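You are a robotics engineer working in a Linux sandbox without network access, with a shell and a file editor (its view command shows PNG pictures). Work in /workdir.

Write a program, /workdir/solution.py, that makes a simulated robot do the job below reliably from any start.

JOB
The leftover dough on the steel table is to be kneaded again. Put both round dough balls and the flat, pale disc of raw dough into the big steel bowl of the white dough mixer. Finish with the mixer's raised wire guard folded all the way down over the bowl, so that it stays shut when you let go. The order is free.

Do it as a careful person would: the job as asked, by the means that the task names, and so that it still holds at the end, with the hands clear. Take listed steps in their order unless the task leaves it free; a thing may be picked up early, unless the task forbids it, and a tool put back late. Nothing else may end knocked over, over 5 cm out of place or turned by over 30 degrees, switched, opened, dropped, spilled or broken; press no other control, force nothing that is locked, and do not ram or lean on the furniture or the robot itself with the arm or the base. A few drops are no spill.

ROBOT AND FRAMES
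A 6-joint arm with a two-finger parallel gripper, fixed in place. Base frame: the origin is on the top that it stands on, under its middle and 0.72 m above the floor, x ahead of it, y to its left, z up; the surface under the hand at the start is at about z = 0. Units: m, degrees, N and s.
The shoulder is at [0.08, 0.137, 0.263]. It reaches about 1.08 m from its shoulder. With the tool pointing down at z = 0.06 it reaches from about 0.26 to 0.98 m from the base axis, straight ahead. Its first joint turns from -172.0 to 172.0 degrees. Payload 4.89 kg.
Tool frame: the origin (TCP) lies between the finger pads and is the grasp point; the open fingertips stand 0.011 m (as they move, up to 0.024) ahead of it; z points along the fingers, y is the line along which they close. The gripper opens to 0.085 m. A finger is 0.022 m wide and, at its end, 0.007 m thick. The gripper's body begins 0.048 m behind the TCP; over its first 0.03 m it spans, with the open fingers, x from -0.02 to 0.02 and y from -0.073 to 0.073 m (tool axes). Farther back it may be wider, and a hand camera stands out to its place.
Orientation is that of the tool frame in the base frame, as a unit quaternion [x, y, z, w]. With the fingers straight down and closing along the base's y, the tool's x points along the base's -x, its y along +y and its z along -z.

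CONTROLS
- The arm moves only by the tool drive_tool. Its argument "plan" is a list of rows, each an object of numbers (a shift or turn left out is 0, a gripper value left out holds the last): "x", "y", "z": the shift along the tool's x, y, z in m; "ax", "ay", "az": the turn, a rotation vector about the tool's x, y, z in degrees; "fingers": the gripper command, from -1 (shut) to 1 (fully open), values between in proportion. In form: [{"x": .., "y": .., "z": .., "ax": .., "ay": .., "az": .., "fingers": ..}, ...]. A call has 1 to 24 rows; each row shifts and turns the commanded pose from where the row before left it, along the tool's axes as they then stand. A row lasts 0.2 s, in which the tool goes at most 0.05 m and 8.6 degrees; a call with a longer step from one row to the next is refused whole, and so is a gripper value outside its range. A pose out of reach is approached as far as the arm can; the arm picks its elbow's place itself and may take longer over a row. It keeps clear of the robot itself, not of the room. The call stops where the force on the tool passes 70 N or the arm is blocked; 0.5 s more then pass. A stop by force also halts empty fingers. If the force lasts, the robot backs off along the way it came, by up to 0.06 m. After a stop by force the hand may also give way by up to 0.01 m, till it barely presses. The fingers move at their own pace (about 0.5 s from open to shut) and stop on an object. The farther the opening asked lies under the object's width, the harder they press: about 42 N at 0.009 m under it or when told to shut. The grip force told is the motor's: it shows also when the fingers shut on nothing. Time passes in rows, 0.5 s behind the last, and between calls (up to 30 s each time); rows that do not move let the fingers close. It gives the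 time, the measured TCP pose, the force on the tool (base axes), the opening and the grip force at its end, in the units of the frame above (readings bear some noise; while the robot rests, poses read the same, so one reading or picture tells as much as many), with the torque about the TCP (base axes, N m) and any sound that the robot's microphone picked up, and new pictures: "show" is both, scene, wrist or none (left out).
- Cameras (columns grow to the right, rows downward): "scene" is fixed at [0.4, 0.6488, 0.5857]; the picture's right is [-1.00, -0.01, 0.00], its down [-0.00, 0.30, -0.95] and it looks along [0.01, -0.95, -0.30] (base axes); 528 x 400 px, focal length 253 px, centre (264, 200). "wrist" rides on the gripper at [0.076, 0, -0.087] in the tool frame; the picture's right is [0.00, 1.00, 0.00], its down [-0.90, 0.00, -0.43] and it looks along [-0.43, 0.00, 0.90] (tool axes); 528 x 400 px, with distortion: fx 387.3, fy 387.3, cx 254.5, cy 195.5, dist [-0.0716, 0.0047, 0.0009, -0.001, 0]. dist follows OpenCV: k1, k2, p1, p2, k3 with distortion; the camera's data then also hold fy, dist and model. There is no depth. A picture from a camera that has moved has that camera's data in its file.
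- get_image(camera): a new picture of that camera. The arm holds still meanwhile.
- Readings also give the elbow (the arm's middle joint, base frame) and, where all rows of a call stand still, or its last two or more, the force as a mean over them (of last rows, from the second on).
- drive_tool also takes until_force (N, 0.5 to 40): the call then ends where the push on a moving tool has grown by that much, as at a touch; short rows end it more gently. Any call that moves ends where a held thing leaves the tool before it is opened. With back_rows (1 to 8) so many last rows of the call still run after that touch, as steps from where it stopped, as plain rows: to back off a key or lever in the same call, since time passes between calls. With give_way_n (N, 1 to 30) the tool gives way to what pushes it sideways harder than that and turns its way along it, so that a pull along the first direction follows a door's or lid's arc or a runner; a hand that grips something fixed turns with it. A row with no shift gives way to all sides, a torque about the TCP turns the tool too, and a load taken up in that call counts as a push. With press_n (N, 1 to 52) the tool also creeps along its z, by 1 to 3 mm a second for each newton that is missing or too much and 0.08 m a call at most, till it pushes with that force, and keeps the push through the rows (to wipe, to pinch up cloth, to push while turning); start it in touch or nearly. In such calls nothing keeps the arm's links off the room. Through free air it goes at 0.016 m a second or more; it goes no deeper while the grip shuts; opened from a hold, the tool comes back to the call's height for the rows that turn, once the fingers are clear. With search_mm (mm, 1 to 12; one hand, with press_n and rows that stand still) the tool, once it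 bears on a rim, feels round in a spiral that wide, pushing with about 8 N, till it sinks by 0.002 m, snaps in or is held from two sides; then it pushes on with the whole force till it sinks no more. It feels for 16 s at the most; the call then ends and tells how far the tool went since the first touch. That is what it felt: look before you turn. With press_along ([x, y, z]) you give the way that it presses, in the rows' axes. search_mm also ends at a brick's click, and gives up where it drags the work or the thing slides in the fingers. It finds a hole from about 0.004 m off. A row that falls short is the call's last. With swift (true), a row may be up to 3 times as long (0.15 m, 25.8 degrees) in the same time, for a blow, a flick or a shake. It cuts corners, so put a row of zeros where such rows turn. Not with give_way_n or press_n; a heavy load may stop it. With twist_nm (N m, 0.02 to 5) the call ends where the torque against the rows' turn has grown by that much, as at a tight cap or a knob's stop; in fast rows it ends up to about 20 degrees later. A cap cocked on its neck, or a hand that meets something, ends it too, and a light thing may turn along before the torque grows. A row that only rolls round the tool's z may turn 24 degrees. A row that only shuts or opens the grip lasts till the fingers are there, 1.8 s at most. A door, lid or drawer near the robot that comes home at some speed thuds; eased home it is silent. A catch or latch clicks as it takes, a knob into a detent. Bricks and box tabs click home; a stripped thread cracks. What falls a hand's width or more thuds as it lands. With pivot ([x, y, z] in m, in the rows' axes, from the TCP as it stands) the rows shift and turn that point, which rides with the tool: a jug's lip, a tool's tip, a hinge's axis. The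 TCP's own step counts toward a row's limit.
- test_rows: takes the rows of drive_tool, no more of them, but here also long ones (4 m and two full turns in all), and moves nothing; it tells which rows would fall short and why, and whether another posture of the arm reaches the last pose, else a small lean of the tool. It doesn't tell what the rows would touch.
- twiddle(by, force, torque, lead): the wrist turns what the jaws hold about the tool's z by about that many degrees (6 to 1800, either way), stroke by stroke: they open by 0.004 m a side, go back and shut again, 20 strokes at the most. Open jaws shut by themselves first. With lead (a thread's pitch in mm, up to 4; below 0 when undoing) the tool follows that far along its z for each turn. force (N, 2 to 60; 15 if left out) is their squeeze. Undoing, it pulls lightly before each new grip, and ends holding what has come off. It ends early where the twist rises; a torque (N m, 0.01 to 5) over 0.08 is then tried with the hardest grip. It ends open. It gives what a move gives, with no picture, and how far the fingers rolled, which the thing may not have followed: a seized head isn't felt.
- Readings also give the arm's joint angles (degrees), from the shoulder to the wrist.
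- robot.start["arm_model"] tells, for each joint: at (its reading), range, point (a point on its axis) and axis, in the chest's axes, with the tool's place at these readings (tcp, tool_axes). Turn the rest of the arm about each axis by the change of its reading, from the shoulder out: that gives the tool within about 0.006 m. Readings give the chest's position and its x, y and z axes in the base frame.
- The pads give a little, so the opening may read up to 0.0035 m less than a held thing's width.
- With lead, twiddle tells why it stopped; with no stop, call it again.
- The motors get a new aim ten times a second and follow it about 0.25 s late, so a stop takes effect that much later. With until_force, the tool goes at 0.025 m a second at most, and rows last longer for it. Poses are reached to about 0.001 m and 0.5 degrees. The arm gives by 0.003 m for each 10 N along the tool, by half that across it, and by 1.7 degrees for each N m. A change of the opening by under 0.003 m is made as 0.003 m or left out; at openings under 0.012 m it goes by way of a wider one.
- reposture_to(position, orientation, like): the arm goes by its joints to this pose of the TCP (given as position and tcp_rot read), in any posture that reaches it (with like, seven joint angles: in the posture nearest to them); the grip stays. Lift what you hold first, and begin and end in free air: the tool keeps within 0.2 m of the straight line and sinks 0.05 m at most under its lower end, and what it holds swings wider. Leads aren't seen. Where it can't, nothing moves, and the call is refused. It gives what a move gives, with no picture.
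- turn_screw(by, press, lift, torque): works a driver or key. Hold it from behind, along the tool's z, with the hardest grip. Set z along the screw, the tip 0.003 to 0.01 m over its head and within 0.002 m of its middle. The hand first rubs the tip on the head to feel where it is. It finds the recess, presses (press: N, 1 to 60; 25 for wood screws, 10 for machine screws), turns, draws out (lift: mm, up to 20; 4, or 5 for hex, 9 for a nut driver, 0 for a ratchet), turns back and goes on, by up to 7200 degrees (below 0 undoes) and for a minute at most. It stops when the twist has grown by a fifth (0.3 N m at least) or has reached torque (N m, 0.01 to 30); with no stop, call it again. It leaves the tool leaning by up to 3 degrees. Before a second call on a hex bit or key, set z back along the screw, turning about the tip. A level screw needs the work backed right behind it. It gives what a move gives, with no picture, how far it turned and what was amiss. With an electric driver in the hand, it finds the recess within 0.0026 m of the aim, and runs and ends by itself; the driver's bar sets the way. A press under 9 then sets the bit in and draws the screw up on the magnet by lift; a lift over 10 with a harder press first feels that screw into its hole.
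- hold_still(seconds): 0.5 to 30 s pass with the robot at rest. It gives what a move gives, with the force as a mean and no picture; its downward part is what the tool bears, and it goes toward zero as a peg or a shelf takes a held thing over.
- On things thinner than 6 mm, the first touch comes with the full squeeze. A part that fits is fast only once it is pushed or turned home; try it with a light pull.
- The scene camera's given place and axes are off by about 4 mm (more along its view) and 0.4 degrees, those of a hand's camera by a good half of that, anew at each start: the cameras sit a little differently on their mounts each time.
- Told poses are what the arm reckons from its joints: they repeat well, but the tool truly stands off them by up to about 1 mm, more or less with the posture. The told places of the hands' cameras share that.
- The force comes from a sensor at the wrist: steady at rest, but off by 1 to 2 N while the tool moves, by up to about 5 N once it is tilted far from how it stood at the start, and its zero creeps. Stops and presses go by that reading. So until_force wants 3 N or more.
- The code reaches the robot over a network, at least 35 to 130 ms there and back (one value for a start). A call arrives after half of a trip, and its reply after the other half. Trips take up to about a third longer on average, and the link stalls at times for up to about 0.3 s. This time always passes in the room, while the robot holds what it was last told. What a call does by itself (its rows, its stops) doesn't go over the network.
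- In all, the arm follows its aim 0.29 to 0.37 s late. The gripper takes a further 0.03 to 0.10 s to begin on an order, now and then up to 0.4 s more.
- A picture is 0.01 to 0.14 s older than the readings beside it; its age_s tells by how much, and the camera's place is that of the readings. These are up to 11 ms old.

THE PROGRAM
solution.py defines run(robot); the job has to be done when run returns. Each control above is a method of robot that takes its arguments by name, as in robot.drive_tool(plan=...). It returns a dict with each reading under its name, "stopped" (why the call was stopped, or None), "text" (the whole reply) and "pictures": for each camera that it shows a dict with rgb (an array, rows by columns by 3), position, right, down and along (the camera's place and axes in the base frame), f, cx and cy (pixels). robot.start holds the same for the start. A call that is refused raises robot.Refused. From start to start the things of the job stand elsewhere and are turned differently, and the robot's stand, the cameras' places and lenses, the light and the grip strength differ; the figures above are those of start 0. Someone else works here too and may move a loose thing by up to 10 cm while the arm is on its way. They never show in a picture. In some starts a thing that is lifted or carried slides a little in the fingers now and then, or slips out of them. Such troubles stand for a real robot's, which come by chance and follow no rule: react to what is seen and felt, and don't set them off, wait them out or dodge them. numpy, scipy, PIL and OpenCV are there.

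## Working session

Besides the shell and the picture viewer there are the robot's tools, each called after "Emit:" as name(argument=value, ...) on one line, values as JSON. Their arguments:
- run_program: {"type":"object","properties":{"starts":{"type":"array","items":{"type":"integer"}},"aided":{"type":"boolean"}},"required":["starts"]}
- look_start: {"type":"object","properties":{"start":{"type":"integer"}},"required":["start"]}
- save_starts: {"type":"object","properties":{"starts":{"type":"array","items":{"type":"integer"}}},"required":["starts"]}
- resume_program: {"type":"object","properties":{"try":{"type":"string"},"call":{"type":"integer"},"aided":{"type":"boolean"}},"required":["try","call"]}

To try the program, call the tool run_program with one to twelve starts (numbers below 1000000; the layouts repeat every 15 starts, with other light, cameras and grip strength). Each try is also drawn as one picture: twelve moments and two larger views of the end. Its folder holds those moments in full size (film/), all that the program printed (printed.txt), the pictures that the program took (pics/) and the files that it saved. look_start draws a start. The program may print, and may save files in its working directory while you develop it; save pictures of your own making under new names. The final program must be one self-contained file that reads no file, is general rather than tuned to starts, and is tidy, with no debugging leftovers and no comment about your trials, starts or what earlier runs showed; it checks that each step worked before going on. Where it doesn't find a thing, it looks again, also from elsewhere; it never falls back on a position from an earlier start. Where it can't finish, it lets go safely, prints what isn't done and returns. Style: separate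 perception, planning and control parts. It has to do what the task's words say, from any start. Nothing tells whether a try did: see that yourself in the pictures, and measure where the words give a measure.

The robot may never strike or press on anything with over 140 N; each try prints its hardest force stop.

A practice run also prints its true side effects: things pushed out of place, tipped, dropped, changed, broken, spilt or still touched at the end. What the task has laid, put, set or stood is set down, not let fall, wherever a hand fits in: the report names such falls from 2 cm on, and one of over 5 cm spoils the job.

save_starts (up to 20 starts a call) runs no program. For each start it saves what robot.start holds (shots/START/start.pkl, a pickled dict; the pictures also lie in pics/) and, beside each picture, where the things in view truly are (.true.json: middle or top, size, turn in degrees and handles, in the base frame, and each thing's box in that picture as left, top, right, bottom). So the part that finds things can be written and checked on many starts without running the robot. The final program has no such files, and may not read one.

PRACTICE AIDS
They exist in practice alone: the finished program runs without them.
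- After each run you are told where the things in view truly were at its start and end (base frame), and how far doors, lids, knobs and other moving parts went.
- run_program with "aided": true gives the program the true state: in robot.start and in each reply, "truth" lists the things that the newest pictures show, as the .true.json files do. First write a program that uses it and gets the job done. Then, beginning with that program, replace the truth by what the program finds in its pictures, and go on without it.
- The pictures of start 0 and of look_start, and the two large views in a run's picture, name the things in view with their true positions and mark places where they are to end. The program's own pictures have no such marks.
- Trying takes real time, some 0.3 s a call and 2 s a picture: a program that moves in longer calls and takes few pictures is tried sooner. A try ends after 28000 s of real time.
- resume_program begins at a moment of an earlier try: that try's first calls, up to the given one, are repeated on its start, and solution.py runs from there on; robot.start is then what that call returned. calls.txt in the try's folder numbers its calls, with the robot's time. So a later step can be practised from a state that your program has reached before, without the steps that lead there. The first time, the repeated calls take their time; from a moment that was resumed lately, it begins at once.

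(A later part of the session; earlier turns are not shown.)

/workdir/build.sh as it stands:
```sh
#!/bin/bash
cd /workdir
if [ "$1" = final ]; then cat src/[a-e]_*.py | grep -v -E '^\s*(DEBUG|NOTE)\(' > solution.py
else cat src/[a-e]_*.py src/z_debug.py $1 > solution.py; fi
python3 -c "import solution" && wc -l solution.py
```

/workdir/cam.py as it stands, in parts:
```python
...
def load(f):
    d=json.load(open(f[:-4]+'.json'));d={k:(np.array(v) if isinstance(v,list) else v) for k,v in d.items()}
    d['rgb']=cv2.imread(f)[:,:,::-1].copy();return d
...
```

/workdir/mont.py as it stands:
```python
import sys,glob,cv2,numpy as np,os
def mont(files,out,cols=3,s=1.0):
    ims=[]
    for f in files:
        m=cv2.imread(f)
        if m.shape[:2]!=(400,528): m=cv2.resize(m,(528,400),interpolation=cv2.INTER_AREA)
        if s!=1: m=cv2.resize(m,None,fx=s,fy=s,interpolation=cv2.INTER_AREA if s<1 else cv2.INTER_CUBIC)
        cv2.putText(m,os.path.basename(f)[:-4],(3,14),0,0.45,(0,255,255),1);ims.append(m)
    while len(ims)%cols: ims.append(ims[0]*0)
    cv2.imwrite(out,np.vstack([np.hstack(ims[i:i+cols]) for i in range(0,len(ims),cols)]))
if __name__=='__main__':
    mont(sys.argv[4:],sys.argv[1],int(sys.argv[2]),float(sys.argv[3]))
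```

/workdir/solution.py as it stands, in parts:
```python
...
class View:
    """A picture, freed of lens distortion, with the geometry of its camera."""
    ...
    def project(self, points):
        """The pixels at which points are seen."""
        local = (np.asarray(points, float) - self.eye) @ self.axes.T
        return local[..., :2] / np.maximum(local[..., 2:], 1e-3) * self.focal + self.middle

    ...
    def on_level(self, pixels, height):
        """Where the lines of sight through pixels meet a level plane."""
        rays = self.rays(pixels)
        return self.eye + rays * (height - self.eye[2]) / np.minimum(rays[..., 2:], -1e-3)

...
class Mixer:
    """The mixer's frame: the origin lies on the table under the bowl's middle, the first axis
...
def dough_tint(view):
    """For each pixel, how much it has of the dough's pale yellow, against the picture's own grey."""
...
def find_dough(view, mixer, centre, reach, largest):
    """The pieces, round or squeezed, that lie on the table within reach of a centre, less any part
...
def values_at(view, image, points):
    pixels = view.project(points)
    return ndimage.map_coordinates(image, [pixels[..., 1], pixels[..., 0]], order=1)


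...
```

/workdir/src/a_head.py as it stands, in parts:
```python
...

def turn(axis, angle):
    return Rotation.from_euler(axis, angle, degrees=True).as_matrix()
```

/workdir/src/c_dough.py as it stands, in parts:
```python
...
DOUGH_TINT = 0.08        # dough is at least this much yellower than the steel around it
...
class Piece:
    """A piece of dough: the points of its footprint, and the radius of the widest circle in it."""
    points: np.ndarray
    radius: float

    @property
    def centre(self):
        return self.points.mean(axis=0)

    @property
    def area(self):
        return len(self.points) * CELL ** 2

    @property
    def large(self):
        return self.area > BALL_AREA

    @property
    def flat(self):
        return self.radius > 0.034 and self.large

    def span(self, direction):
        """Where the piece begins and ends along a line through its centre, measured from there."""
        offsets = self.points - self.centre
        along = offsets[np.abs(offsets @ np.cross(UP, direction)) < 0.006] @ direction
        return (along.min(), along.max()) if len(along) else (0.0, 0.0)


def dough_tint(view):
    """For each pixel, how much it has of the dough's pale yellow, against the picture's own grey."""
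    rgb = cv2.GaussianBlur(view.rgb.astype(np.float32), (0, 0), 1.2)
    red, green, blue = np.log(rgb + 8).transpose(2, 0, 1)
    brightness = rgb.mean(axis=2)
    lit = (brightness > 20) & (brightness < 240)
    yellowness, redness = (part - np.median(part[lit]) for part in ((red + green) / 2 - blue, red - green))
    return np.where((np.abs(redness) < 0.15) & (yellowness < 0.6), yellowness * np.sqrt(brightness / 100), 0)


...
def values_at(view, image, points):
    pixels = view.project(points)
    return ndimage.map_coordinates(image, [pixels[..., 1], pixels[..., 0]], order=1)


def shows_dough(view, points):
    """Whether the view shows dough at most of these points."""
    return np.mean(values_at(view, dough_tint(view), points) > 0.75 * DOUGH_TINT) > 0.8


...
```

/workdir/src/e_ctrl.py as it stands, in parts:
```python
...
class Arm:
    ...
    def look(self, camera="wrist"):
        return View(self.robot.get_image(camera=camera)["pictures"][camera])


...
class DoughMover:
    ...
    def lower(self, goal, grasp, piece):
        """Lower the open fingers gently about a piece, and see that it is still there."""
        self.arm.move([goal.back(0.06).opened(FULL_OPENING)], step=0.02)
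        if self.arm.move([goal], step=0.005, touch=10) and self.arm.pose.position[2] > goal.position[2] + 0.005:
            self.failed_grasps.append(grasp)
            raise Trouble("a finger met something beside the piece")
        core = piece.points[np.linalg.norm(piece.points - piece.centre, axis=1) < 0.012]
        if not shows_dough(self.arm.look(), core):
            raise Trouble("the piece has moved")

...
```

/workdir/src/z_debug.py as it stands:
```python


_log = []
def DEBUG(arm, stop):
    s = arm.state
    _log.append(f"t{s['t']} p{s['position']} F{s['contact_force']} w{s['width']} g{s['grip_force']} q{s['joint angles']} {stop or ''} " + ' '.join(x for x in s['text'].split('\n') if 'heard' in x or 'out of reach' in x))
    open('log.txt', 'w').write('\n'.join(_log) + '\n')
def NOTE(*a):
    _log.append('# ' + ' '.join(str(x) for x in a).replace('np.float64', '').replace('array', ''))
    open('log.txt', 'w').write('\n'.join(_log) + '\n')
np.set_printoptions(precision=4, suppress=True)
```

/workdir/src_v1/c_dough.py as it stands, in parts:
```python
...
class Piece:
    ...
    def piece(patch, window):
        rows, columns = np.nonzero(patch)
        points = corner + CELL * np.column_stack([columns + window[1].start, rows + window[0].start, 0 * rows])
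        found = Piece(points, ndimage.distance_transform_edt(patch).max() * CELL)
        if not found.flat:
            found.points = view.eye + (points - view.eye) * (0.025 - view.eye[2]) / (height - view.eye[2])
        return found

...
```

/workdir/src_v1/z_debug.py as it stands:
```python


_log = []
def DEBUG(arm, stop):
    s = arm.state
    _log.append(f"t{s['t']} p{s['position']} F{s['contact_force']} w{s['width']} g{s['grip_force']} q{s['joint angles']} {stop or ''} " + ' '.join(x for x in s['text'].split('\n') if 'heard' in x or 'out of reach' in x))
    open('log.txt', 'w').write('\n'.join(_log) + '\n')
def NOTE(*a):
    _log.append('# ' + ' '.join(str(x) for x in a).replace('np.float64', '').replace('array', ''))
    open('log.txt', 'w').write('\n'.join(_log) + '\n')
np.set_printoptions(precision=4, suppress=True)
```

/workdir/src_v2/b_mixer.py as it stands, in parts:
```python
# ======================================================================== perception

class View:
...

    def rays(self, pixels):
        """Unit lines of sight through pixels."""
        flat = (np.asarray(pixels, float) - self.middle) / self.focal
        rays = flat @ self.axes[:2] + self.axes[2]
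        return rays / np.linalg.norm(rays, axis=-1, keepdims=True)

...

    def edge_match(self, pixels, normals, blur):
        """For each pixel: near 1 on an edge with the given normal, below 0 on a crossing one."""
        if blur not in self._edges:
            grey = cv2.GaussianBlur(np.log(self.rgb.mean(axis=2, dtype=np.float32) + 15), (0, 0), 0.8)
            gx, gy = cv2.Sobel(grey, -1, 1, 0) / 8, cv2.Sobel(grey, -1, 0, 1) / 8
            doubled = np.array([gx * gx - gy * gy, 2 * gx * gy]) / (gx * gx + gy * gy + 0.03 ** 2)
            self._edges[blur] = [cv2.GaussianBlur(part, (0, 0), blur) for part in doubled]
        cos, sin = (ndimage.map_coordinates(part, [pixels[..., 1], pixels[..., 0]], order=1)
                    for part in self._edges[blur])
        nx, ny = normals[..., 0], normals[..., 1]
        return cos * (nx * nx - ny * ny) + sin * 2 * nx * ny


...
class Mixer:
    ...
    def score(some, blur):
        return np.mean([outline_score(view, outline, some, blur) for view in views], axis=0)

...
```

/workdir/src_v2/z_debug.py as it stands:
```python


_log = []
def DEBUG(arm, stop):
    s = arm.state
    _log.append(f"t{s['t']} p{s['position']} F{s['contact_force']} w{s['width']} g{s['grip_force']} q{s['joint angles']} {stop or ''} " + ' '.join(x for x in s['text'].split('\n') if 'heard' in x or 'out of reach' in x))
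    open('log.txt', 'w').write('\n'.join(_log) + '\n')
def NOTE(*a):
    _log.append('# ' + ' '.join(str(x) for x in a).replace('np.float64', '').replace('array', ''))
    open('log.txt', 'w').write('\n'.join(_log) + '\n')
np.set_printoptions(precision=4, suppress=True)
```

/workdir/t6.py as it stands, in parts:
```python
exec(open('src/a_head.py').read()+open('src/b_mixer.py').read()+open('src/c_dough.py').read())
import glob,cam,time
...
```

View /workdir/v/a.png

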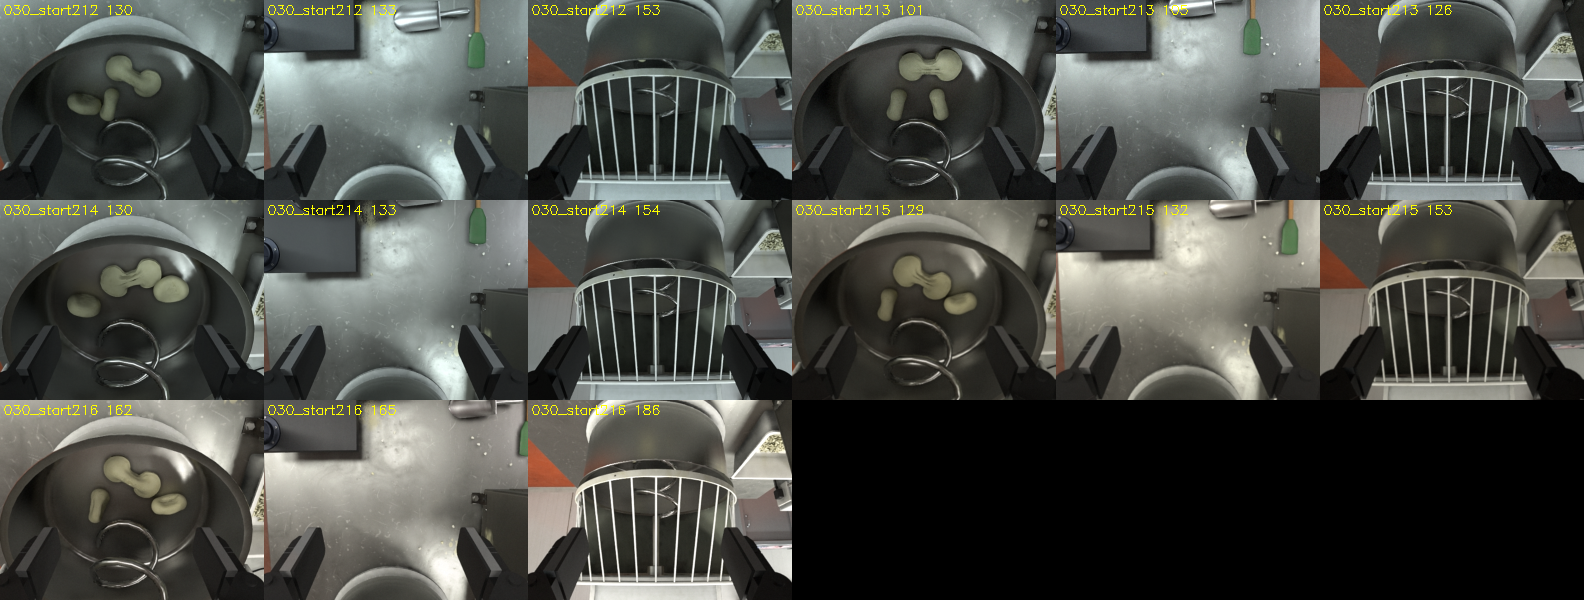

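```bash
cd /workdir && P=runs/029_start207/pics; python3 mont.py v/a.png 3 0.9 $P/047_wrist.png $P/050_wrist.png $P/054_wrist.png $P/069_wrist.png $P/073_wrist.png $P/092_wrist.png; python3 - <<'EOF'
from cam import load
import solution as S, numpy as np
P='runs/029_start207/pics/'
mixer=S.Mixer(0.2344,-0.758,90.05)
for a,b in (('050','054'),('069','073'),('088','092')):
    v=S.View(load(P+a+'_wrist.png')); ps=S.find_dough(v,mixer,np.array([0.38,-0.44,0]),0.14,S.DISC_AREA)
    p=max(ps,key=lambda q:q.area); core=p.points[np.linalg.norm(p.points-p.centre,axis=1)<0.012]
    w=S.View(load(P+b+'_wrist.png')); t=S.values_at(w,S.dough_tint(w),core)
    print(len(core),np.percentile(t,[10,30,50,90]).round(3),w.project(core).mean(0))
EOF
```

```text
520 [0.026 0.033 0.039 0.089] [266.6527 333.8706]
527 [0.019 0.026 0.038 0.077] [265.3041 333.6606]
526 [0.012 0.017 0.021 0.071] [260.3152 329.9783]
```

View /workdir/v/a.png

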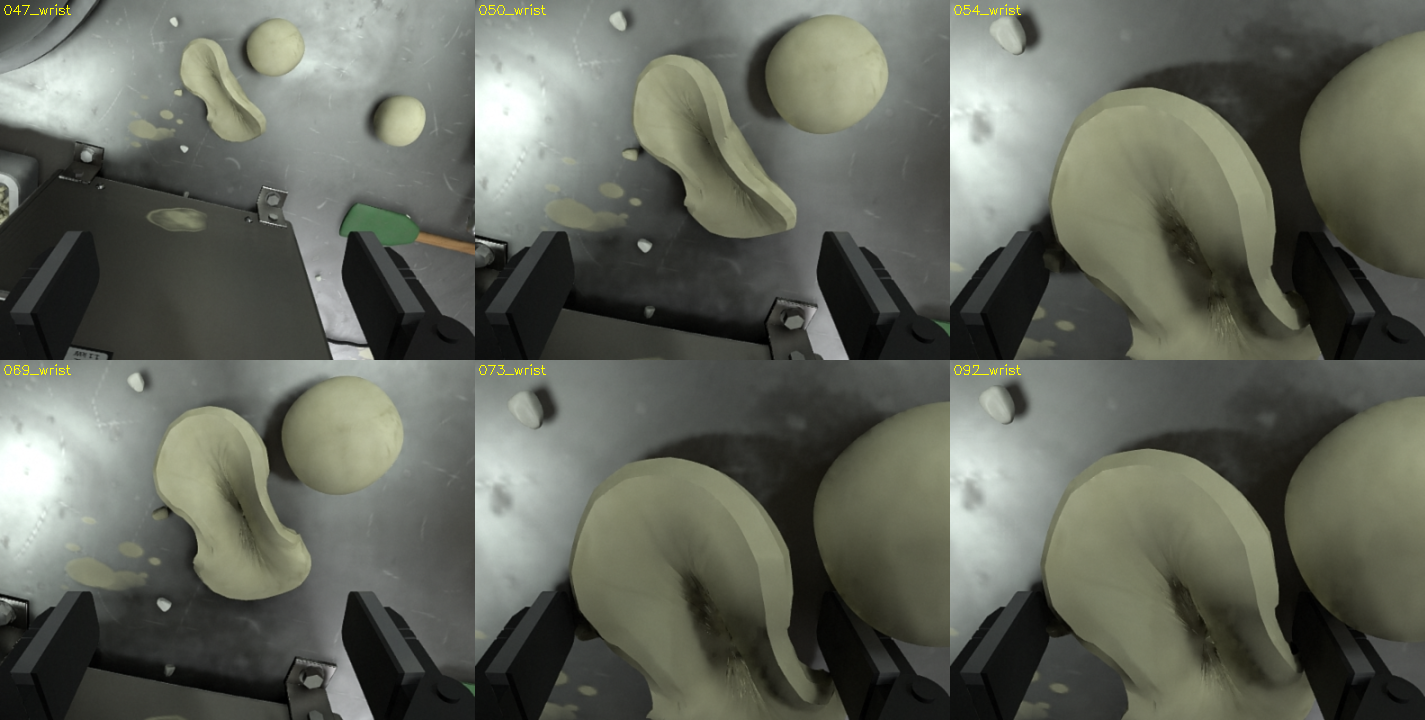

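```bash
cd /workdir && python3 - <<'EOF'
p='src/c_dough.py'; s=open(p).read()
s=s.replace('''def dough_tint(view):
    """For each pixel, how much it has of the dough's pale yellow, against the picture's own grey."""
''','''def dough_tint(view, grey=50):
    """For each pixel, how much it has of the dough's pale yellow, against the picture's own grey,
    which is taken at a percentile of its yellowness."""
''')
s=s.replace('''    yellowness, redness = (part - np.median(part[lit]) for part in ((red + green) / 2 - blue, red - green))
''','''    yellowness, redness = (red + green) / 2 - blue, red - green
    yellowness, redness = yellowness - np.percentile(yellowness[lit], grey), redness - np.median(redness[lit])
''')
s=s.replace('''    """Whether the view shows dough at most of these points."""
    return np.mean(values_at(view, dough_tint(view), points) > 0.75 * DOUGH_TINT) > 0.8
''','''    """Whether a close view, which may be half filled with dough, shows dough at most of these points."""
    return np.mean(values_at(view, dough_tint(view, grey=25), points) > DOUGH_TINT) > 0.8
''')
open(p,'w').write(s)
p='src/c_dough.py'; s=open(p).read()
s=s.replace('''    @property
    def large(self):''','''    @property
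    def core(self):
        """The few square centimetres of the footprint that are nearest to its centre."""
        return self.points[np.argsort(np.linalg.norm(self.points - self.centre, axis=1))[:500]]

    @property
    def large(self):''')
open(p,'w').write(s)
p='src/e_ctrl.py'; s=open(p).read()
s=s.replace('''        core = piece.points[np.linalg.norm(piece.points - piece.centre, axis=1) < 0.012]
        if not shows_dough(self.arm.look(), core):''','''        if not shows_dough(self.arm.look(), piece.core):''')
open(p,'w').write(s)
EOF
./build.sh; cat > t12.py <<'EOF'
import glob,json,re,numpy as np
from cam import load
import solution as S
res=[]
for d in sorted(glob.glob('runs/0[123]*_start*')):
    try: log=open(d+'/log.txt').read()
    except: continue
    m=re.findall(r'# mixer Mixer\(x=\(([-\d.]+)\), y=\(([-\d.]+)\), facing=\(([-\d.]+)\)',log)
    if len(m)<2: continue
    mixer=S.Mixer(*map(float,m[1]))
    fs=sorted(glob.glob(d+'/pics/*_wrist.png'))
    for a,b in zip(fs,fs[1:]):
        pb=json.load(open(b[:-4]+'.json'))
        if pb['position'][2]>0.125: continue
        w=S.View(load(b)); v=S.View(load(a))
        tcp=w.on_level(np.array([254.5,330.]),0.015)
        ps=S.find_dough(v,mixer,tcp*[1,1,0],0.14,S.DISC_AREA)
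        if not ps: continue
        p=min(ps,key=lambda q:np.linalg.norm(q.centre-tcp))
        off=np.linalg.norm((p.centre-tcp)[:2])
        pts=p.core if off<0.03 else p.core-(p.centre-tcp)*[1,1,0]
        res.append((np.percentile(S.values_at(w,S.dough_tint(w,25),pts),20),np.percentile(S.values_at(w,S.dough_tint(w,50),pts),20),off,b[5:]))
res.sort()
print(len(res))
for r in res[:24]: print('%.3f %.3f %.3f %s'%r)
print(np.percentile([r[0] for r in res],[10,50,90]))
EOF
python3 t12.py
```

```text
964 solution.py
256
-0.025 -0.074 0.084 030_start216/pics/034_wrist.png
-0.021 -0.042 0.046 028_start209/pics/108_wrist.png
-0.002 -0.012 0.050 030_start215/pics/068_wrist.png
0.000 0.000 0.026 026_start203/pics/147_wrist.png
0.000 0.000 0.027 029_start207/pics/260_wrist.png
0.003 -0.009 0.035 027_start205/pics/064_wrist.png
0.009 -0.001 0.042 030_start216/pics/091_wrist.png
0.047 0.040 0.034 030_start214/pics/059_wrist.png
0.048 0.041 0.047 030_start212/pics/021_wrist.png
0.104 0.094 0.026 029_start209/pics/166_wrist.png
0.106 0.082 0.033 027_start205/pics/054_wrist.png
0.109 0.101 0.015 028_start211/pics/159_wrist.png
0.125 0.108 0.013 029_start209/pics/054_wrist.png
0.126 0.109 0.026 029_start210/pics/107_wrist.png
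0.126 0.112 0.026 029_start203/pics/176_wrist.png
0.128 0.112 0.012 028_start208/pics/054_wrist.png
0.128 0.106 0.017 028_start203/pics/117_wrist.png
0.131 0.117 0.013 029_start208/pics/055_wrist.png
0.132 0.123 0.029 029_start209/pics/215_wrist.png
0.133 0.117 0.027 029_start203/pics/126_wrist.png
0.133 0.111 0.043 028_start210/pics/108_wrist.png
0.137 0.121 0.027 029_start211/pics/108_wrist.png
0.140 0.116 0.017 028_start203/pics/167_wrist.png
0.142 0.135 0.011 029_start208/pics/131_wrist.png
[0.144  0.1707 0.1878]
```

```bash
cd /workdir && python3 mont.py v/a.png 4 0.7 runs/028_start209/pics/108_wrist.png runs/026_start203/pics/147_wrist.png runs/029_start207/pics/260_wrist.png runs/027_start205/pics/064_wrist.png; ./build.sh final; python3 -m pyflakes solution.py 2>&1 | head; grep -n -E "DEBUG|NOTE|start[0-9]|test|trial" solution.py; awk 'length>120{print FILENAME": "FNR": "length}' solution.py
```

```text
943 solution.py
python3.13: No module named pyflakes
162:            result = optimize.minimize(lambda trial: -score(trial, blur)[0], pose, method="Nelder-Mead",
593:            return "fall short" not in self.robot.test_rows(plan=self.rows(poses, 1.0, 180))["text"]
```

View /workdir/v/a.png

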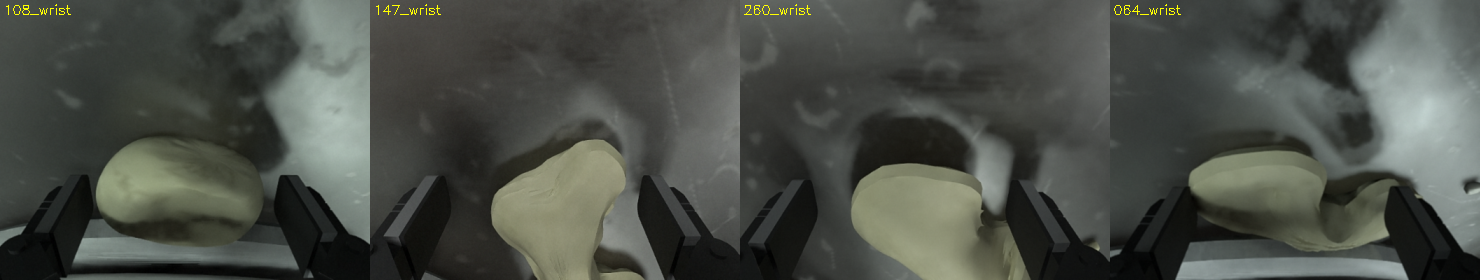

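```bash
cd /workdir && python3 - <<'EOF'
p='src/c_dough.py'; s=open(p).read()
s=s.replace('''[pixels[..., 1], pixels[..., 0]], order=1)

''','''[pixels[..., 1], pixels[..., 0]], order=1, mode="nearest")

''')
s=s.replace("points) > DOUGH_TINT) > 0.8","points) > DOUGH_TINT) > 0.7")
open(p,'w').write(s)
p='src/b_mixer.py'; s=open(p).read()
s=s.replace("lambda trial: -score(trial, blur)[0]","lambda guess: -score(guess, blur)[0]")
open(p,'w').write(s)
EOF
./build.sh; python3 t12.py | head -12; ./build.sh final
python3 - <<'EOF'
import ast,re,collections
src=open('/workdir/solution.py').read(); t=ast.parse(src)
names=collections.Counter(re.findall(r'[A-Za-z_][A-Za-z_0-9]*',src))
for n in ast.walk(t):
    if isinstance(n,(ast.FunctionDef,ast.ClassDef)) and names[n.name]<2: print('unused def',n.name)
    if isinstance(n,(ast.Import,ast.ImportFrom)):
        for a in n.names:
            if names[(a.asname or a.name)]<2: print('unused import',a.name)
    if isinstance(n,ast.FunctionDef):
        st={x.id for x in ast.walk(n) if isinstance(x,ast.Name) and isinstance(x.ctx,ast.Store)}|{a.arg for a in n.args.args}
        ld={x.id for x in ast.walk(n) if isinstance(x,ast.Name) and isinstance(x.ctx,ast.Load)}
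        if st-ld-{'_','self'}: print('unused var',n.name,st-ld-{'_','self'})
for n in t.body:
    if isinstance(n,ast.Assign) and names[n.targets[0].id]<2: print('unused const',n.targets[0].id)
for m in ('rays','on_level'): print(m,names[m])
EOF
tail -5 solution.py | cat -A | cut -c1-100; grep -n -B3 -A3 "^CELL" solution.py
```

```text
964 solution.py
256
-0.025 -0.074 0.084 030_start216/pics/034_wrist.png
-0.021 -0.042 0.046 028_start209/pics/108_wrist.png
-0.002 -0.012 0.050 030_start215/pics/068_wrist.png
0.003 -0.009 0.035 027_start205/pics/064_wrist.png
0.009 -0.001 0.042 030_start216/pics/091_wrist.png
0.047 0.040 0.034 030_start214/pics/059_wrist.png
0.048 0.041 0.047 030_start212/pics/021_wrist.png
0.104 0.094 0.026 029_start209/pics/166_wrist.png
0.106 0.082 0.033 027_start205/pics/054_wrist.png
0.109 0.101 0.015 028_start211/pics/159_wrist.png
0.125 0.108 0.013 029_start209/pics/054_wrist.png
943 solution.py
unused def bearing
unused def wrapped
unused def run
unused def on_level
rays 8
on_level 1
        print("Not done: the guard is not shut.")$
    if shut and not missing:$
        print("Done: the dough is in the bowl and the guard is shut.")$
$
$
208-    return angle, score
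209-
210-
211:CELL = 0.001             # size of a cell in a plan view
212-DOUGH_TINT = 0.08        # dough is at least this much yellower than the steel around it
213-BALL_AREA = 45e-4        # a ball covers no more of the table than this, even when it is squeezed
214-DISC_AREA = 85e-4        # the same for the disc
```

```bash
cd /workdir && python3 - <<'EOF'
p='src/a_head.py'; s=open(p).read()
s=s[:s.index("def bearing")]+s[s.index("def turn"):]
open(p,'w').write(s)
p='src/b_mixer.py'; s=open(p).read()
s=s[:s.index("    def rays")]+s[s.index("    def edge_match"):]
s=s.replace("# ======================================================================== perception\n","# ======================================================================== perception: the mixer\n")
open(p,'w').write(s)
p='src/c_dough.py'; s=open(p).read()
s="# ======================================================================== perception: the dough\n\n"+s
open(p,'w').write(s)
p='src/e_ctrl.py'; s=open(p).read().rstrip("\n")+"\n"
open(p,'w').write(s)
EOF
grep -n "rays\|bearing(\|wrapped(" src/*.py; ./build.sh final; sed -n '/^class DoughMover/,/^    def find_again/p' solution.py
```

```text
923 solution.py
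class DoughMover:
    """Takes pieces of dough from the table and sets them down in the bowl."""

    LOOKOUTS = (([0, 0.43, 0.48], -20, 0), ([0.06, 0.40, 0.52], -5, 0), ([0.06, 0.43, 0.54], -32, 0),
                ([0, 0.42, 0.55], -5, 70), ([0, 0.42, 0.55], -5, -70))

    def __init__(self, arm, mixer):
        self.arm = arm
        self.mixer = mixer
        self.moved = 0
        self.on_table = 0                   # how many pieces the last look over the table showed
        self.in_bowl = np.zeros((0, 3))     # the points of the bowl's floor that dough covers
        self.failed_places = []
        self.failed_grasps = []
        self.origin = None                  # the pose at which the held piece was taken

    @property
    def covered(self):
        return len(self.in_bowl) * CELL ** 2

    @property
    def missing(self):
        """How many pieces are not in the bowl, as far as was last seen."""
        return max(PIECES - self.moved, self.on_table)

    def clear_table(self):
        """Bring piece after piece into the bowl, till none is seen on the table any more.
        A piece counts as moved only while it is seen in the bowl."""
        for _ in range(5 * PIECES):
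            sighting = self.search()
            if sighting is None:
                return
            piece, view = sighting
            before, self.origin = self.covered, None
            try:
                self.bring_to_bowl(self.pick(piece, view), 0.028 if piece.large else 0.014)
            except Trouble as trouble:
                print(f"Dough: {trouble}")
                self.failed_places.append(piece.centre)
                self.withdraw()
            self.look_into_bowl()
            if abs(self.covered - before) > 9e-4:
                self.moved += 1 if self.covered > before else -1
        self.search()

    def spot(self, near, reach):
        """Take a picture; gives the pieces on the table about a point, and the view."""
        view = self.arm.look()
        pieces = find_dough(view, self.mixer, near, reach, BALL_AREA if self.covered > BALL_AREA else DISC_AREA)
        return pieces, view

    def search(self):
        """Look over the table, also from further places while a piece is missing; gives the next piece and
        the view. The disc comes first and near pieces before far ones, but one that keeps failing waits."""
        middle = self.mixer.to_base([0, 0.38, 0])

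        def rank(piece):
            failures = sum(np.linalg.norm(piece.centre - place) < 0.03 for place in self.failed_places)
            return failures // 3, not piece.large, np.linalg.norm(piece.centre - middle)

        for place, lean, yaw in self.LOOKOUTS:
            lookout = in_front(self.mixer, place, lean, yaw).opened(FULL_OPENING)
            if self.arm.can_reach([lookout]):
                self.arm.move([lookout])
                pieces, view = self.spot(middle, 0.4)
                self.on_table = len(pieces)
                if pieces:
                    return min(pieces, key=rank), view
                if not self.missing:
                    break
        return None

    def find_again(self, near):
```

Emit:
run_program(starts=[1005,1006,1007,1008,1009,1010,1011,1012,1013,1014,1015,1016])

```text
start 1005: the program ran to its end; ended at 168 s after 103 calls; force stops 0; side effects: none; picture: runs/031_start1005/film.png
truly, at the start (base frame, m): masa ball middle [0.326, -0.402, 0.022]; masa ball middle [0.359, -0.242, 0.02]; raw arepa middle [0.17, -0.369, 0.007]; mixer guard middle [0.237, -0.752, 0.518], turned to 134.5 degrees (shut 0.0, open 134.0)
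truly, at the end (base frame, m): masa ball middle [0.191, -0.734, 0.061]; mixer guard middle [0.237, -0.717, 0.315], turned to -0.0 degrees (shut 0.0, open 134.0); head lock lever middle [0.496, -0.526, 0.227], turned to 0.0 degrees (shut 0.0, open 90.0); feed tray middle [0.631, -0.447, 0.383], turned -90.0 degrees; grinder pusher middle [0.631, -0.546, 0.481], turned -90.0 degrees
truly, parts that move: mixer guard turns from 0 (shut) to 134 (open) degrees: 134.5 at the start, -0 to 134.5 on the way, -0 at the end; head lock lever turns from 0 (shut) to 90 (open) degrees: 0 at the start, 0 to 0 on the way, 0 at the end; grinder stop button slides from 0 (shut) to 4 (open) mm: -0 at the start, -0 to -0 on the way, -0 at the end; grinder start button slides from 0 (shut) to 4 (open) mm: -0 at the start, -0 to -0 on the way, -0 at the end; mixer bowl turns from 0 (shut) to 360 (open) degrees: 0 at the start, 0 to 0 on the way, 0 at the end; dough spiral turns from 0 (shut) to 360 (open) degrees: 0 at the start, 0 to 0 on the way, 0 at the end; mixer bowl turns from 0 (shut) to 360 (open) degrees: 0 at the start, 0 to 0 on the way, 0 at the end
Done: the dough is in the bowl and the guard is shut.

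start 1006: the program ran to its end; ended at 161 s after 104 calls; force stops 0; side effects: none; picture: runs/031_start1006/film.png
truly, at the start (base frame, m): masa ball middle [0.326, -0.402, 0.022]; masa ball middle [0.359, -0.242, 0.02]; raw arepa middle [0.17, -0.369, 0.007]; mixer guard middle [0.237, -0.752, 0.518], turned to 134.5 degrees (shut 0.0, open 134.0)
truly, at the end (base frame, m): mixer guard middle [0.237, -0.717, 0.315], turned to -0.0 degrees (shut 0.0, open 134.0); head lock lever middle [0.496, -0.526, 0.227], turned to 0.0 degrees (shut 0.0, open 90.0); feed tray middle [0.631, -0.447, 0.383], turned -90.0 degrees; grinder pusher middle [0.631, -0.546, 0.481], turned -90.0 degrees
truly, parts that move: mixer guard turns from 0 (shut) to 134 (open) degrees: 134.5 at the start, -0 to 134.5 on the way, -0 at the end; head lock lever turns from 0 (shut) to 90 (open) degrees: 0 at the start, 0 to 0 on the way, 0 at the end; grinder stop button slides from 0 (shut) to 4 (open) mm: -0 at the start, -0 to -0 on the way, -0 at the end; grinder start button slides from 0 (shut) to 4 (open) mm: -0 at the start, -0 to -0 on the way, -0 at the end; mixer bowl turns from 0 (shut) to 360 (open) degrees: 0 at the start, 0 to 0 on the way, 0 at the end; dough spiral turns from 0 (shut) to 360 (open) degrees: 0 at the start, 0 to 0 on the way, 0 at the end; mixer bowl turns from 0 (shut) to 360 (open) degrees: 0 at the start, 0 to 0 on the way, 0 at the end
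Done: the dough is in the bowl and the guard is shut.

start 1007: the program ran to its end; ended at 153 s after 103 calls; force stops 0; side effects: none; picture: runs/031_start1007/film.png
truly, at the start (base frame, m): masa ball middle [0.326, -0.402, 0.022]; masa ball middle [0.359, -0.242, 0.02]; raw arepa middle [0.17, -0.369, 0.007]; mixer guard middle [0.237, -0.752, 0.518], turned to 134.5 degrees (shut 0.0, open 134.0)
truly, at the end (base frame, m): mixer guard middle [0.237, -0.717, 0.315], turned to -0.0 degrees (shut 0.0, open 134.0); head lock lever middle [0.496, -0.526, 0.227], turned to 0.0 degrees (shut 0.0, open 90.0); feed tray middle [0.631, -0.447, 0.383], turned -90.0 degrees; grinder pusher middle [0.631, -0.546, 0.481], turned -90.0 degrees
truly, parts that move: mixer guard turns from 0 (shut) to 134 (open) degrees: 134.5 at the start, -0 to 134.5 on the way, -0 at the end; head lock lever turns from 0 (shut) to 90 (open) degrees: 0 at the start, 0 to 0 on the way, 0 at the end; grinder stop button slides from 0 (shut) to 4 (open) mm: -0 at the start, -0 to -0 on the way, -0 at the end; grinder start button slides from 0 (shut) to 4 (open) mm: -0 at the start, -0 to -0 on the way, -0 at the end; mixer bowl turns from 0 (shut) to 360 (open) degrees: 0 at the start, 0 to 0 on the way, 0 at the end; dough spiral turns from 0 (shut) to 360 (open) degrees: 0 at the start, 0 to 0 on the way, 0 at the end; mixer bowl turns from 0 (shut) to 360 (open) degrees: 0 at the start, 0 to 0 on the way, -0 at the end
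Done: the dough is in the bowl and the guard is shut.

start 1008: the program ran to its end; ended at 156 s after 103 calls; force stops 0; side effects: none; picture: runs/031_start1008/film.png
truly, at the start (base frame, m): masa ball middle [0.326, -0.402, 0.022]; mixer bowl top [0.24, -0.759, 0.036], turned -90.0 degrees; masa ball middle [0.359, -0.242, 0.02]; raw arepa middle [0.17, -0.37, 0.007]; mixer guard middle [0.236, -0.752, 0.518], turned to 134.5 degrees (shut 0.0, open 134.0)
truly, at the end (base frame, m): mixer guard middle [0.236, -0.717, 0.315], turned to -0.0 degrees (shut 0.0, open 134.0); head lock lever middle [0.496, -0.526, 0.227], turned to 0.0 degrees (shut 0.0, open 90.0); feed tray middle [0.631, -0.447, 0.383], turned -90.0 degrees; grinder pusher middle [0.631, -0.546, 0.481], turned -90.0 degrees
truly, parts that move: mixer guard turns from 0 (shut) to 134 (open) degrees: 134.5 at the start, -0 to 134.5 on the way, -0 at the end; grinder stop button slides from 0 (shut) to 4 (open) mm: -0 at the start, -0 to -0 on the way, -0 at the end; grinder start button slides from 0 (shut) to 4 (open) mm: -0 at the start, -0 to -0 on the way, -0 at the end; head lock lever turns from 0 (shut) to 90 (open) degrees: 0 at the start, 0 to 0 on the way, 0 at the end; mixer bowl turns from 0 (shut) to 360 (open) degrees: 0 at the start, 0 to 0 on the way, 0 at the end; kitchen scale tare button slides from 0 (shut) to 2 (open) mm: -0 at the start, -0 to -0 on the way, -0 at the end; dough spiral turns from 0 (shut) to 360 (open) degrees: 0 at the start, 0 to 0 on the way, 0 at the end; mixer bowl turns from 0 (shut) to 360 (open) degrees: 0 at the start, 0 to 0 on the way, 0 at the end
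Done: the dough is in the bowl and the guard is shut.

start 1009: the program ran to its end; ended at 158 s after 102 calls; force stops 0; side effects: none; picture: runs/031_start1009/film.png
truly, at the start (base frame, m): masa ball middle [0.326, -0.352, 0.022]; masa ball middle [0.359, -0.192, 0.02]; raw arepa middle [0.17, -0.319, 0.007]; mixer guard middle [0.237, -0.702, 0.518], turned to 134.5 degrees (shut 0.0, open 134.0)
truly, at the end (base frame, m): mixer guard middle [0.237, -0.667, 0.315], turned to -0.0 degrees (shut 0.0, open 134.0); head lock lever middle [0.496, -0.476, 0.227], turned to 0.0 degrees (shut 0.0, open 90.0); feed tray middle [0.631, -0.397, 0.383], turned -90.0 degrees; grinder pusher middle [0.631, -0.496, 0.481], turned -90.0 degrees
truly, parts that move: mixer guard turns from 0 (shut) to 134 (open) degrees: 134.5 at the start, -0 to 134.5 on the way, -0 at the end; grinder stop button slides from 0 (shut) to 4 (open) mm: -0 at the start, -0 to -0 on the way, -0 at the end; grinder start button slides from 0 (shut) to 4 (open) mm: -0 at the start, -0 to -0 on the way, -0 at the end; head lock lever turns from 0 (shut) to 90 (open) degrees: 0 at the start, 0 to 0 on the way, 0 at the end; mixer bowl turns from 0 (shut) to 360 (open) degrees: 0 at the start, 0 to 0 on the way, 0 at the end; dough spiral turns from 0 (shut) to 360 (open) degrees: 0 at the start, 0 to 0 on the way, 0 at the end; mixer bowl turns from 0 (shut) to 360 (open) degrees: 0 at the start, 0 to 0 on the way, 0 at the end
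Dough: the piece slipped out of the fingers
Done: the dough is in the bowl and the guard is shut.

start 1010: the program ran to its end; ended at 163 s after 103 calls; force stops 0; side effects: none; picture: runs/031_start1010/film.png
truly, at the start (base frame, m): masa ball middle [0.326, -0.402, 0.022]; masa ball middle [0.359, -0.242, 0.02]; raw arepa middle [0.17, -0.369, 0.007]; mixer guard middle [0.237, -0.752, 0.518], turned to 134.5 degrees (shut 0.0, open 134.0)
truly, at the end (base frame, m): masa ball middle [0.18, -0.733, 0.061]; mixer guard middle [0.237, -0.717, 0.315], turned to -0.0 degrees (shut 0.0, open 134.0); head lock lever middle [0.496, -0.526, 0.227], turned to 0.0 degrees (shut 0.0, open 90.0); feed tray middle [0.631, -0.447, 0.383], turned -90.0 degrees; grinder pusher middle [0.631, -0.546, 0.481], turned -90.0 degrees
truly, parts that move: mixer guard turns from 0 (shut) to 134 (open) degrees: 134.5 at the start, -0 to 134.5 on the way, -0 at the end; head lock lever turns from 0 (shut) to 90 (open) degrees: 0 at the start, 0 to 0 on the way, 0 at the end; grinder stop button slides from 0 (shut) to 4 (open) mm: -0 at the start, -0 to -0 on the way, -0 at the end; grinder start button slides from 0 (shut) to 4 (open) mm: -0 at the start, -0 to -0 on the way, -0 at the end; mixer bowl turns from 0 (shut) to 360 (open) degrees: 0 at the start, 0 to 0 on the way, 0 at the end; dough spiral turns from 0 (shut) to 360 (open) degrees: 0 at the start, 0 to 0 on the way, 0 at the end; mixer bowl turns from 0 (shut) to 360 (open) degrees: 0 at the start, 0 to 0 on the way, 0 at the end
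Done: the dough is in the bowl and the guard is shut.

start 1011: the program ran to its end; ended at 153 s after 104 calls; force stops 0; side effects: none; picture: runs/031_start1011/film.png
truly, at the start (base frame, m): masa ball middle [0.326, -0.402, 0.022]; mixer bowl top [0.24, -0.759, 0.036], turned -90.0 degrees; masa ball middle [0.359, -0.242, 0.02]; raw arepa middle [0.17, -0.369, 0.007]; mixer guard middle [0.237, -0.752, 0.518], turned to 134.5 degrees (shut 0.0, open 134.0)
truly, at the end (base frame, m): masa ball middle [0.2, -0.729, 0.061]; mixer guard middle [0.237, -0.717, 0.315], turned to -0.0 degrees (shut 0.0, open 134.0); head lock lever middle [0.496, -0.526, 0.227], turned to 0.0 degrees (shut 0.0, open 90.0); feed tray middle [0.631, -0.447, 0.383], turned -90.0 degrees; grinder pusher middle [0.631, -0.546, 0.481], turned -90.0 degrees
truly, parts that move: mixer guard turns from 0 (shut) to 134 (open) degrees: 134.5 at the start, -0 to 134.5 on the way, -0 at the end; grinder stop button slides from 0 (shut) to 4 (open) mm: -0 at the start, -0 to -0 on the way, -0 at the end; grinder start button slides from 0 (shut) to 4 (open) mm: -0 at the start, -0 to -0 on the way, -0 at the end; head lock lever turns from 0 (shut) to 90 (open) degrees: 0 at the start, 0 to 0 on the way, 0 at the end; mixer bowl turns from 0 (shut) to 360 (open) degrees: 0 at the start, 0 to 0 on the way, 0 at the end; dough spiral turns from 0 (shut) to 360 (open) degrees: 0 at the start, 0 to 0 on the way, 0 at the end; mixer bowl turns from 0 (shut) to 360 (open) degrees: 0 at the start, 0 to 0 on the way, 0 at the end
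Done: the dough is in the bowl and the guard is shut.

start 1012: the program ran to its end; ended at 171 s after 104 calls; force stops 0; side effects: none; picture: runs/031_start1012/film.png
truly, at the start (base frame, m): masa ball middle [0.326, -0.402, 0.022]; masa ball middle [0.359, -0.242, 0.02]; raw arepa middle [0.17, -0.37, 0.007]; mixer guard middle [0.236, -0.752, 0.518], turned to 134.5 degrees (shut 0.0, open 134.0)
truly, at the end (base frame, m): mixer guard middle [0.236, -0.717, 0.315], turned to -0.0 degrees (shut 0.0, open 134.0); head lock lever middle [0.496, -0.526, 0.227], turned to 0.0 degrees (shut 0.0, open 90.0); feed tray middle [0.631, -0.447, 0.383], turned -90.0 degrees; grinder pusher middle [0.631, -0.546, 0.481], turned -90.0 degrees
truly, parts that move: mixer guard turns from 0 (shut) to 134 (open) degrees: 134.5 at the start, -0 to 134.5 on the way, -0 at the end; grinder stop button slides from 0 (shut) to 4 (open) mm: -0 at the start, -0 to -0 on the way, -0 at the end; grinder start button slides from 0 (shut) to 4 (open) mm: -0 at the start, -0 to -0 on the way, -0 at the end; head lock lever turns from 0 (shut) to 90 (open) degrees: 0 at the start, 0 to 0 on the way, 0 at the end; mixer bowl turns from 0 (shut) to 360 (open) degrees: 0 at the start, 0 to 0 on the way, 0 at the end; kitchen scale tare button slides from 0 (shut) to 2 (open) mm: -0 at the start, -0 to -0 on the way, -0 at the end; dough spiral turns from 0 (shut) to 360 (open) degrees: 0 at the start, 0 to 0 on the way, 0 at the end; mixer bowl turns from 0 (shut) to 360 (open) degrees: 0 at the start, 0 to 0 on the way, -0 at the end
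Done: the dough is in the bowl and the guard is shut.

start 1013: the program ran to its end; ended at 158 s after 103 calls; force stops 0; side effects: none; picture: runs/031_start1013/film.png
truly, at the start (base frame, m): masa ball middle [0.326, -0.402, 0.022]; masa ball middle [0.359, -0.242, 0.02]; raw arepa middle [0.17, -0.369, 0.007]; mixer guard middle [0.237, -0.752, 0.518], turned to 134.5 degrees (shut 0.0, open 134.0)
truly, at the end (base frame, m): mixer guard middle [0.237, -0.717, 0.315], turned to -0.0 degrees (shut 0.0, open 134.0); head lock lever middle [0.496, -0.526, 0.227], turned to 0.0 degrees (shut 0.0, open 90.0); feed tray middle [0.631, -0.447, 0.383], turned -90.0 degrees; grinder pusher middle [0.631, -0.546, 0.481], turned -90.0 degrees
truly, parts that move: mixer guard turns from 0 (shut) to 134 (open) degrees: 134.5 at the start, -0 to 134.5 on the way, -0 at the end; head lock lever turns from 0 (shut) to 90 (open) degrees: 0 at the start, 0 to 0 on the way, 0 at the end; grinder stop button slides from 0 (shut) to 4 (open) mm: -0 at the start, -0 to -0 on the way, -0 at the end; grinder start button slides from 0 (shut) to 4 (open) mm: -0 at the start, -0 to -0 on the way, -0 at the end; mixer bowl turns from 0 (shut) to 360 (open) degrees: 0 at the start, 0 to 0 on the way, 0 at the end; kitchen scale tare button slides from 0 (shut) to 2 (open) mm: -0 at the start, -0 to -0 on the way, -0 at the end; dough spiral turns from 0 (shut) to 360 (open) degrees: 0 at the start, 0 to 0 on the way, 0 at the end; mixer bowl turns from 0 (shut) to 360 (open) degrees: 0 at the start, 0 to 0 on the way, -0 at the end
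Done: the dough is in the bowl and the guard is shut.

start 1014: the program ran to its end; ended at 161 s after 104 calls; force stops 0; side effects: none; picture: runs/031_start1014/film.png
truly, at the start (base frame, m): masa ball middle [0.326, -0.352, 0.022]; mixer bowl top [0.24, -0.709, 0.036], turned -90.0 degrees; masa ball middle [0.359, -0.192, 0.02]; raw arepa middle [0.17, -0.319, 0.007]; mixer guard middle [0.237, -0.702, 0.518], turned to 134.5 degrees (shut 0.0, open 134.0)
truly, at the end (base frame, m): mixer guard middle [0.237, -0.667, 0.315], turned to -0.0 degrees (shut 0.0, open 134.0); head lock lever middle [0.496, -0.476, 0.227], turned to 0.0 degrees (shut 0.0, open 90.0); feed tray middle [0.631, -0.397, 0.383], turned -90.0 degrees; grinder pusher middle [0.631, -0.496, 0.481], turned -90.0 degrees
truly, parts that move: mixer guard turns from 0 (shut) to 134 (open) degrees: 134.5 at the start, -0 to 134.5 on the way, -0 at the end; grinder stop button slides from 0 (shut) to 4 (open) mm: -0 at the start, -0 to -0 on the way, -0 at the end; grinder start button slides from 0 (shut) to 4 (open) mm: -0 at the start, -0 to -0 on the way, -0 at the end; head lock lever turns from 0 (shut) to 90 (open) degrees: 0 at the start, 0 to 0 on the way, 0 at the end; mixer bowl turns from 0 (shut) to 360 (open) degrees: 0 at the start, 0 to 0 on the way, 0 at the end; dough spiral turns from 0 (shut) to 360 (open) degrees: 0 at the start, 0 to 0 on the way, 0 at the end; mixer bowl turns from 0 (shut) to 360 (open) degrees: 0 at the start, 0 to 0 on the way, -0 at the end
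Done: the dough is in the bowl and the guard is shut.

start 1015: the program ran to its end; ended at 163 s after 103 calls; force stops 0; side effects: none; picture: runs/031_start1015/film.png
truly, at the start (base frame, m): masa ball middle [0.326, -0.402, 0.022]; masa ball middle [0.359, -0.242, 0.02]; raw arepa middle [0.17, -0.369, 0.007]; mixer guard middle [0.237, -0.752, 0.518], turned to 134.5 degrees (shut 0.0, open 134.0)
truly, at the end (base frame, m): mixer guard middle [0.237, -0.717, 0.315], turned to -0.0 degrees (shut 0.0, open 134.0); head lock lever middle [0.496, -0.526, 0.227], turned to 0.0 degrees (shut 0.0, open 90.0); feed tray middle [0.631, -0.447, 0.383], turned -90.0 degrees; grinder pusher middle [0.631, -0.546, 0.481], turned -90.0 degrees; flour scoop middle [0.36, -0.137, 0.021], turned 7.0 degrees
truly, parts that move: mixer guard turns from 0 (shut) to 134 (open) degrees: 134.5 at the start, -0 to 134.5 on the way, -0 at the end; head lock lever turns from 0 (shut) to 90 (open) degrees: 0 at the start, 0 to 0 on the way, 0 at the end; grinder stop button slides from 0 (shut) to 4 (open) mm: -0 at the start, -0 to -0 on the way, -0 at the end; grinder start button slides from 0 (shut) to 4 (open) mm: -0 at the start, -0 to -0 on the way, -0 at the end; kitchen scale tare button slides from 0 (shut) to 2 (open) mm: -0 at the start, -0 to -0 on the way, -0 at the end; mixer bowl turns from 0 (shut) to 360 (open) degrees: 0 at the start, 0 to 0 on the way, 0 at the end; dough spiral turns from 0 (shut) to 360 (open) degrees: 0 at the start, 0 to 0 on the way, 0 at the end; mixer bowl turns from 0 (shut) to 360 (open) degrees: 0 at the start, 0 to 0 on the way, 0 at the end
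Done: the dough is in the bowl and the guard is shut.

start 1016: the program ran to its end; ended at 188 s after 124 calls; force stops 0; side effects: none; picture: runs/031_start1016/film.png
truly, at the start (base frame, m): masa ball middle [0.326, -0.352, 0.022]; mixer bowl top [0.24, -0.709, 0.036], turned -90.0 degrees; masa ball middle [0.359, -0.192, 0.02]; raw arepa middle [0.17, -0.32, 0.007]; mixer guard middle [0.236, -0.702, 0.518], turned to 134.5 degrees (shut 0.0, open 134.0)
truly, at the end (base frame, m): mixer guard middle [0.236, -0.667, 0.315], turned to -0.0 degrees (shut 0.0, open 134.0); head lock lever middle [0.496, -0.476, 0.227], turned to 0.0 degrees (shut 0.0, open 90.0); feed tray middle [0.631, -0.397, 0.383], turned -90.0 degrees; grinder pusher middle [0.631, -0.496, 0.481], turned -90.0 degrees
truly, parts that move: mixer guard turns from 0 (shut) to 134 (open) degrees: 134.5 at the start, -0 to 134.5 on the way, -0 at the end; grinder stop button slides from 0 (shut) to 4 (open) mm: -0 at the start, -0 to -0 on the way, -0 at the end; grinder start button slides from 0 (shut) to 4 (open) mm: -0 at the start, -0 to -0 on the way, -0 at the end; head lock lever turns from 0 (shut) to 90 (open) degrees: 0 at the start, 0 to 0 on the way, 0 at the end; kitchen scale tare button slides from 0 (shut) to 2 (open) mm: -0 at the start, -0 to -0 on the way, -0 at the end; mixer bowl turns from 0 (shut) to 360 (open) degrees: 0 at the start, 0 to 0 on the way, 0 at the end; dough spiral turns from 0 (shut) to 360 (open) degrees: 0 at the start, 0 to 0 on the way, 0 at the end; mixer bowl turns from 0 (shut) to 360 (open) degrees: 0 at the start, 0 to 0 on the way, 0 at the end
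Dough: the piece slipped out of the fingers
Done: the dough is in the bowl and the guard is shut.
```

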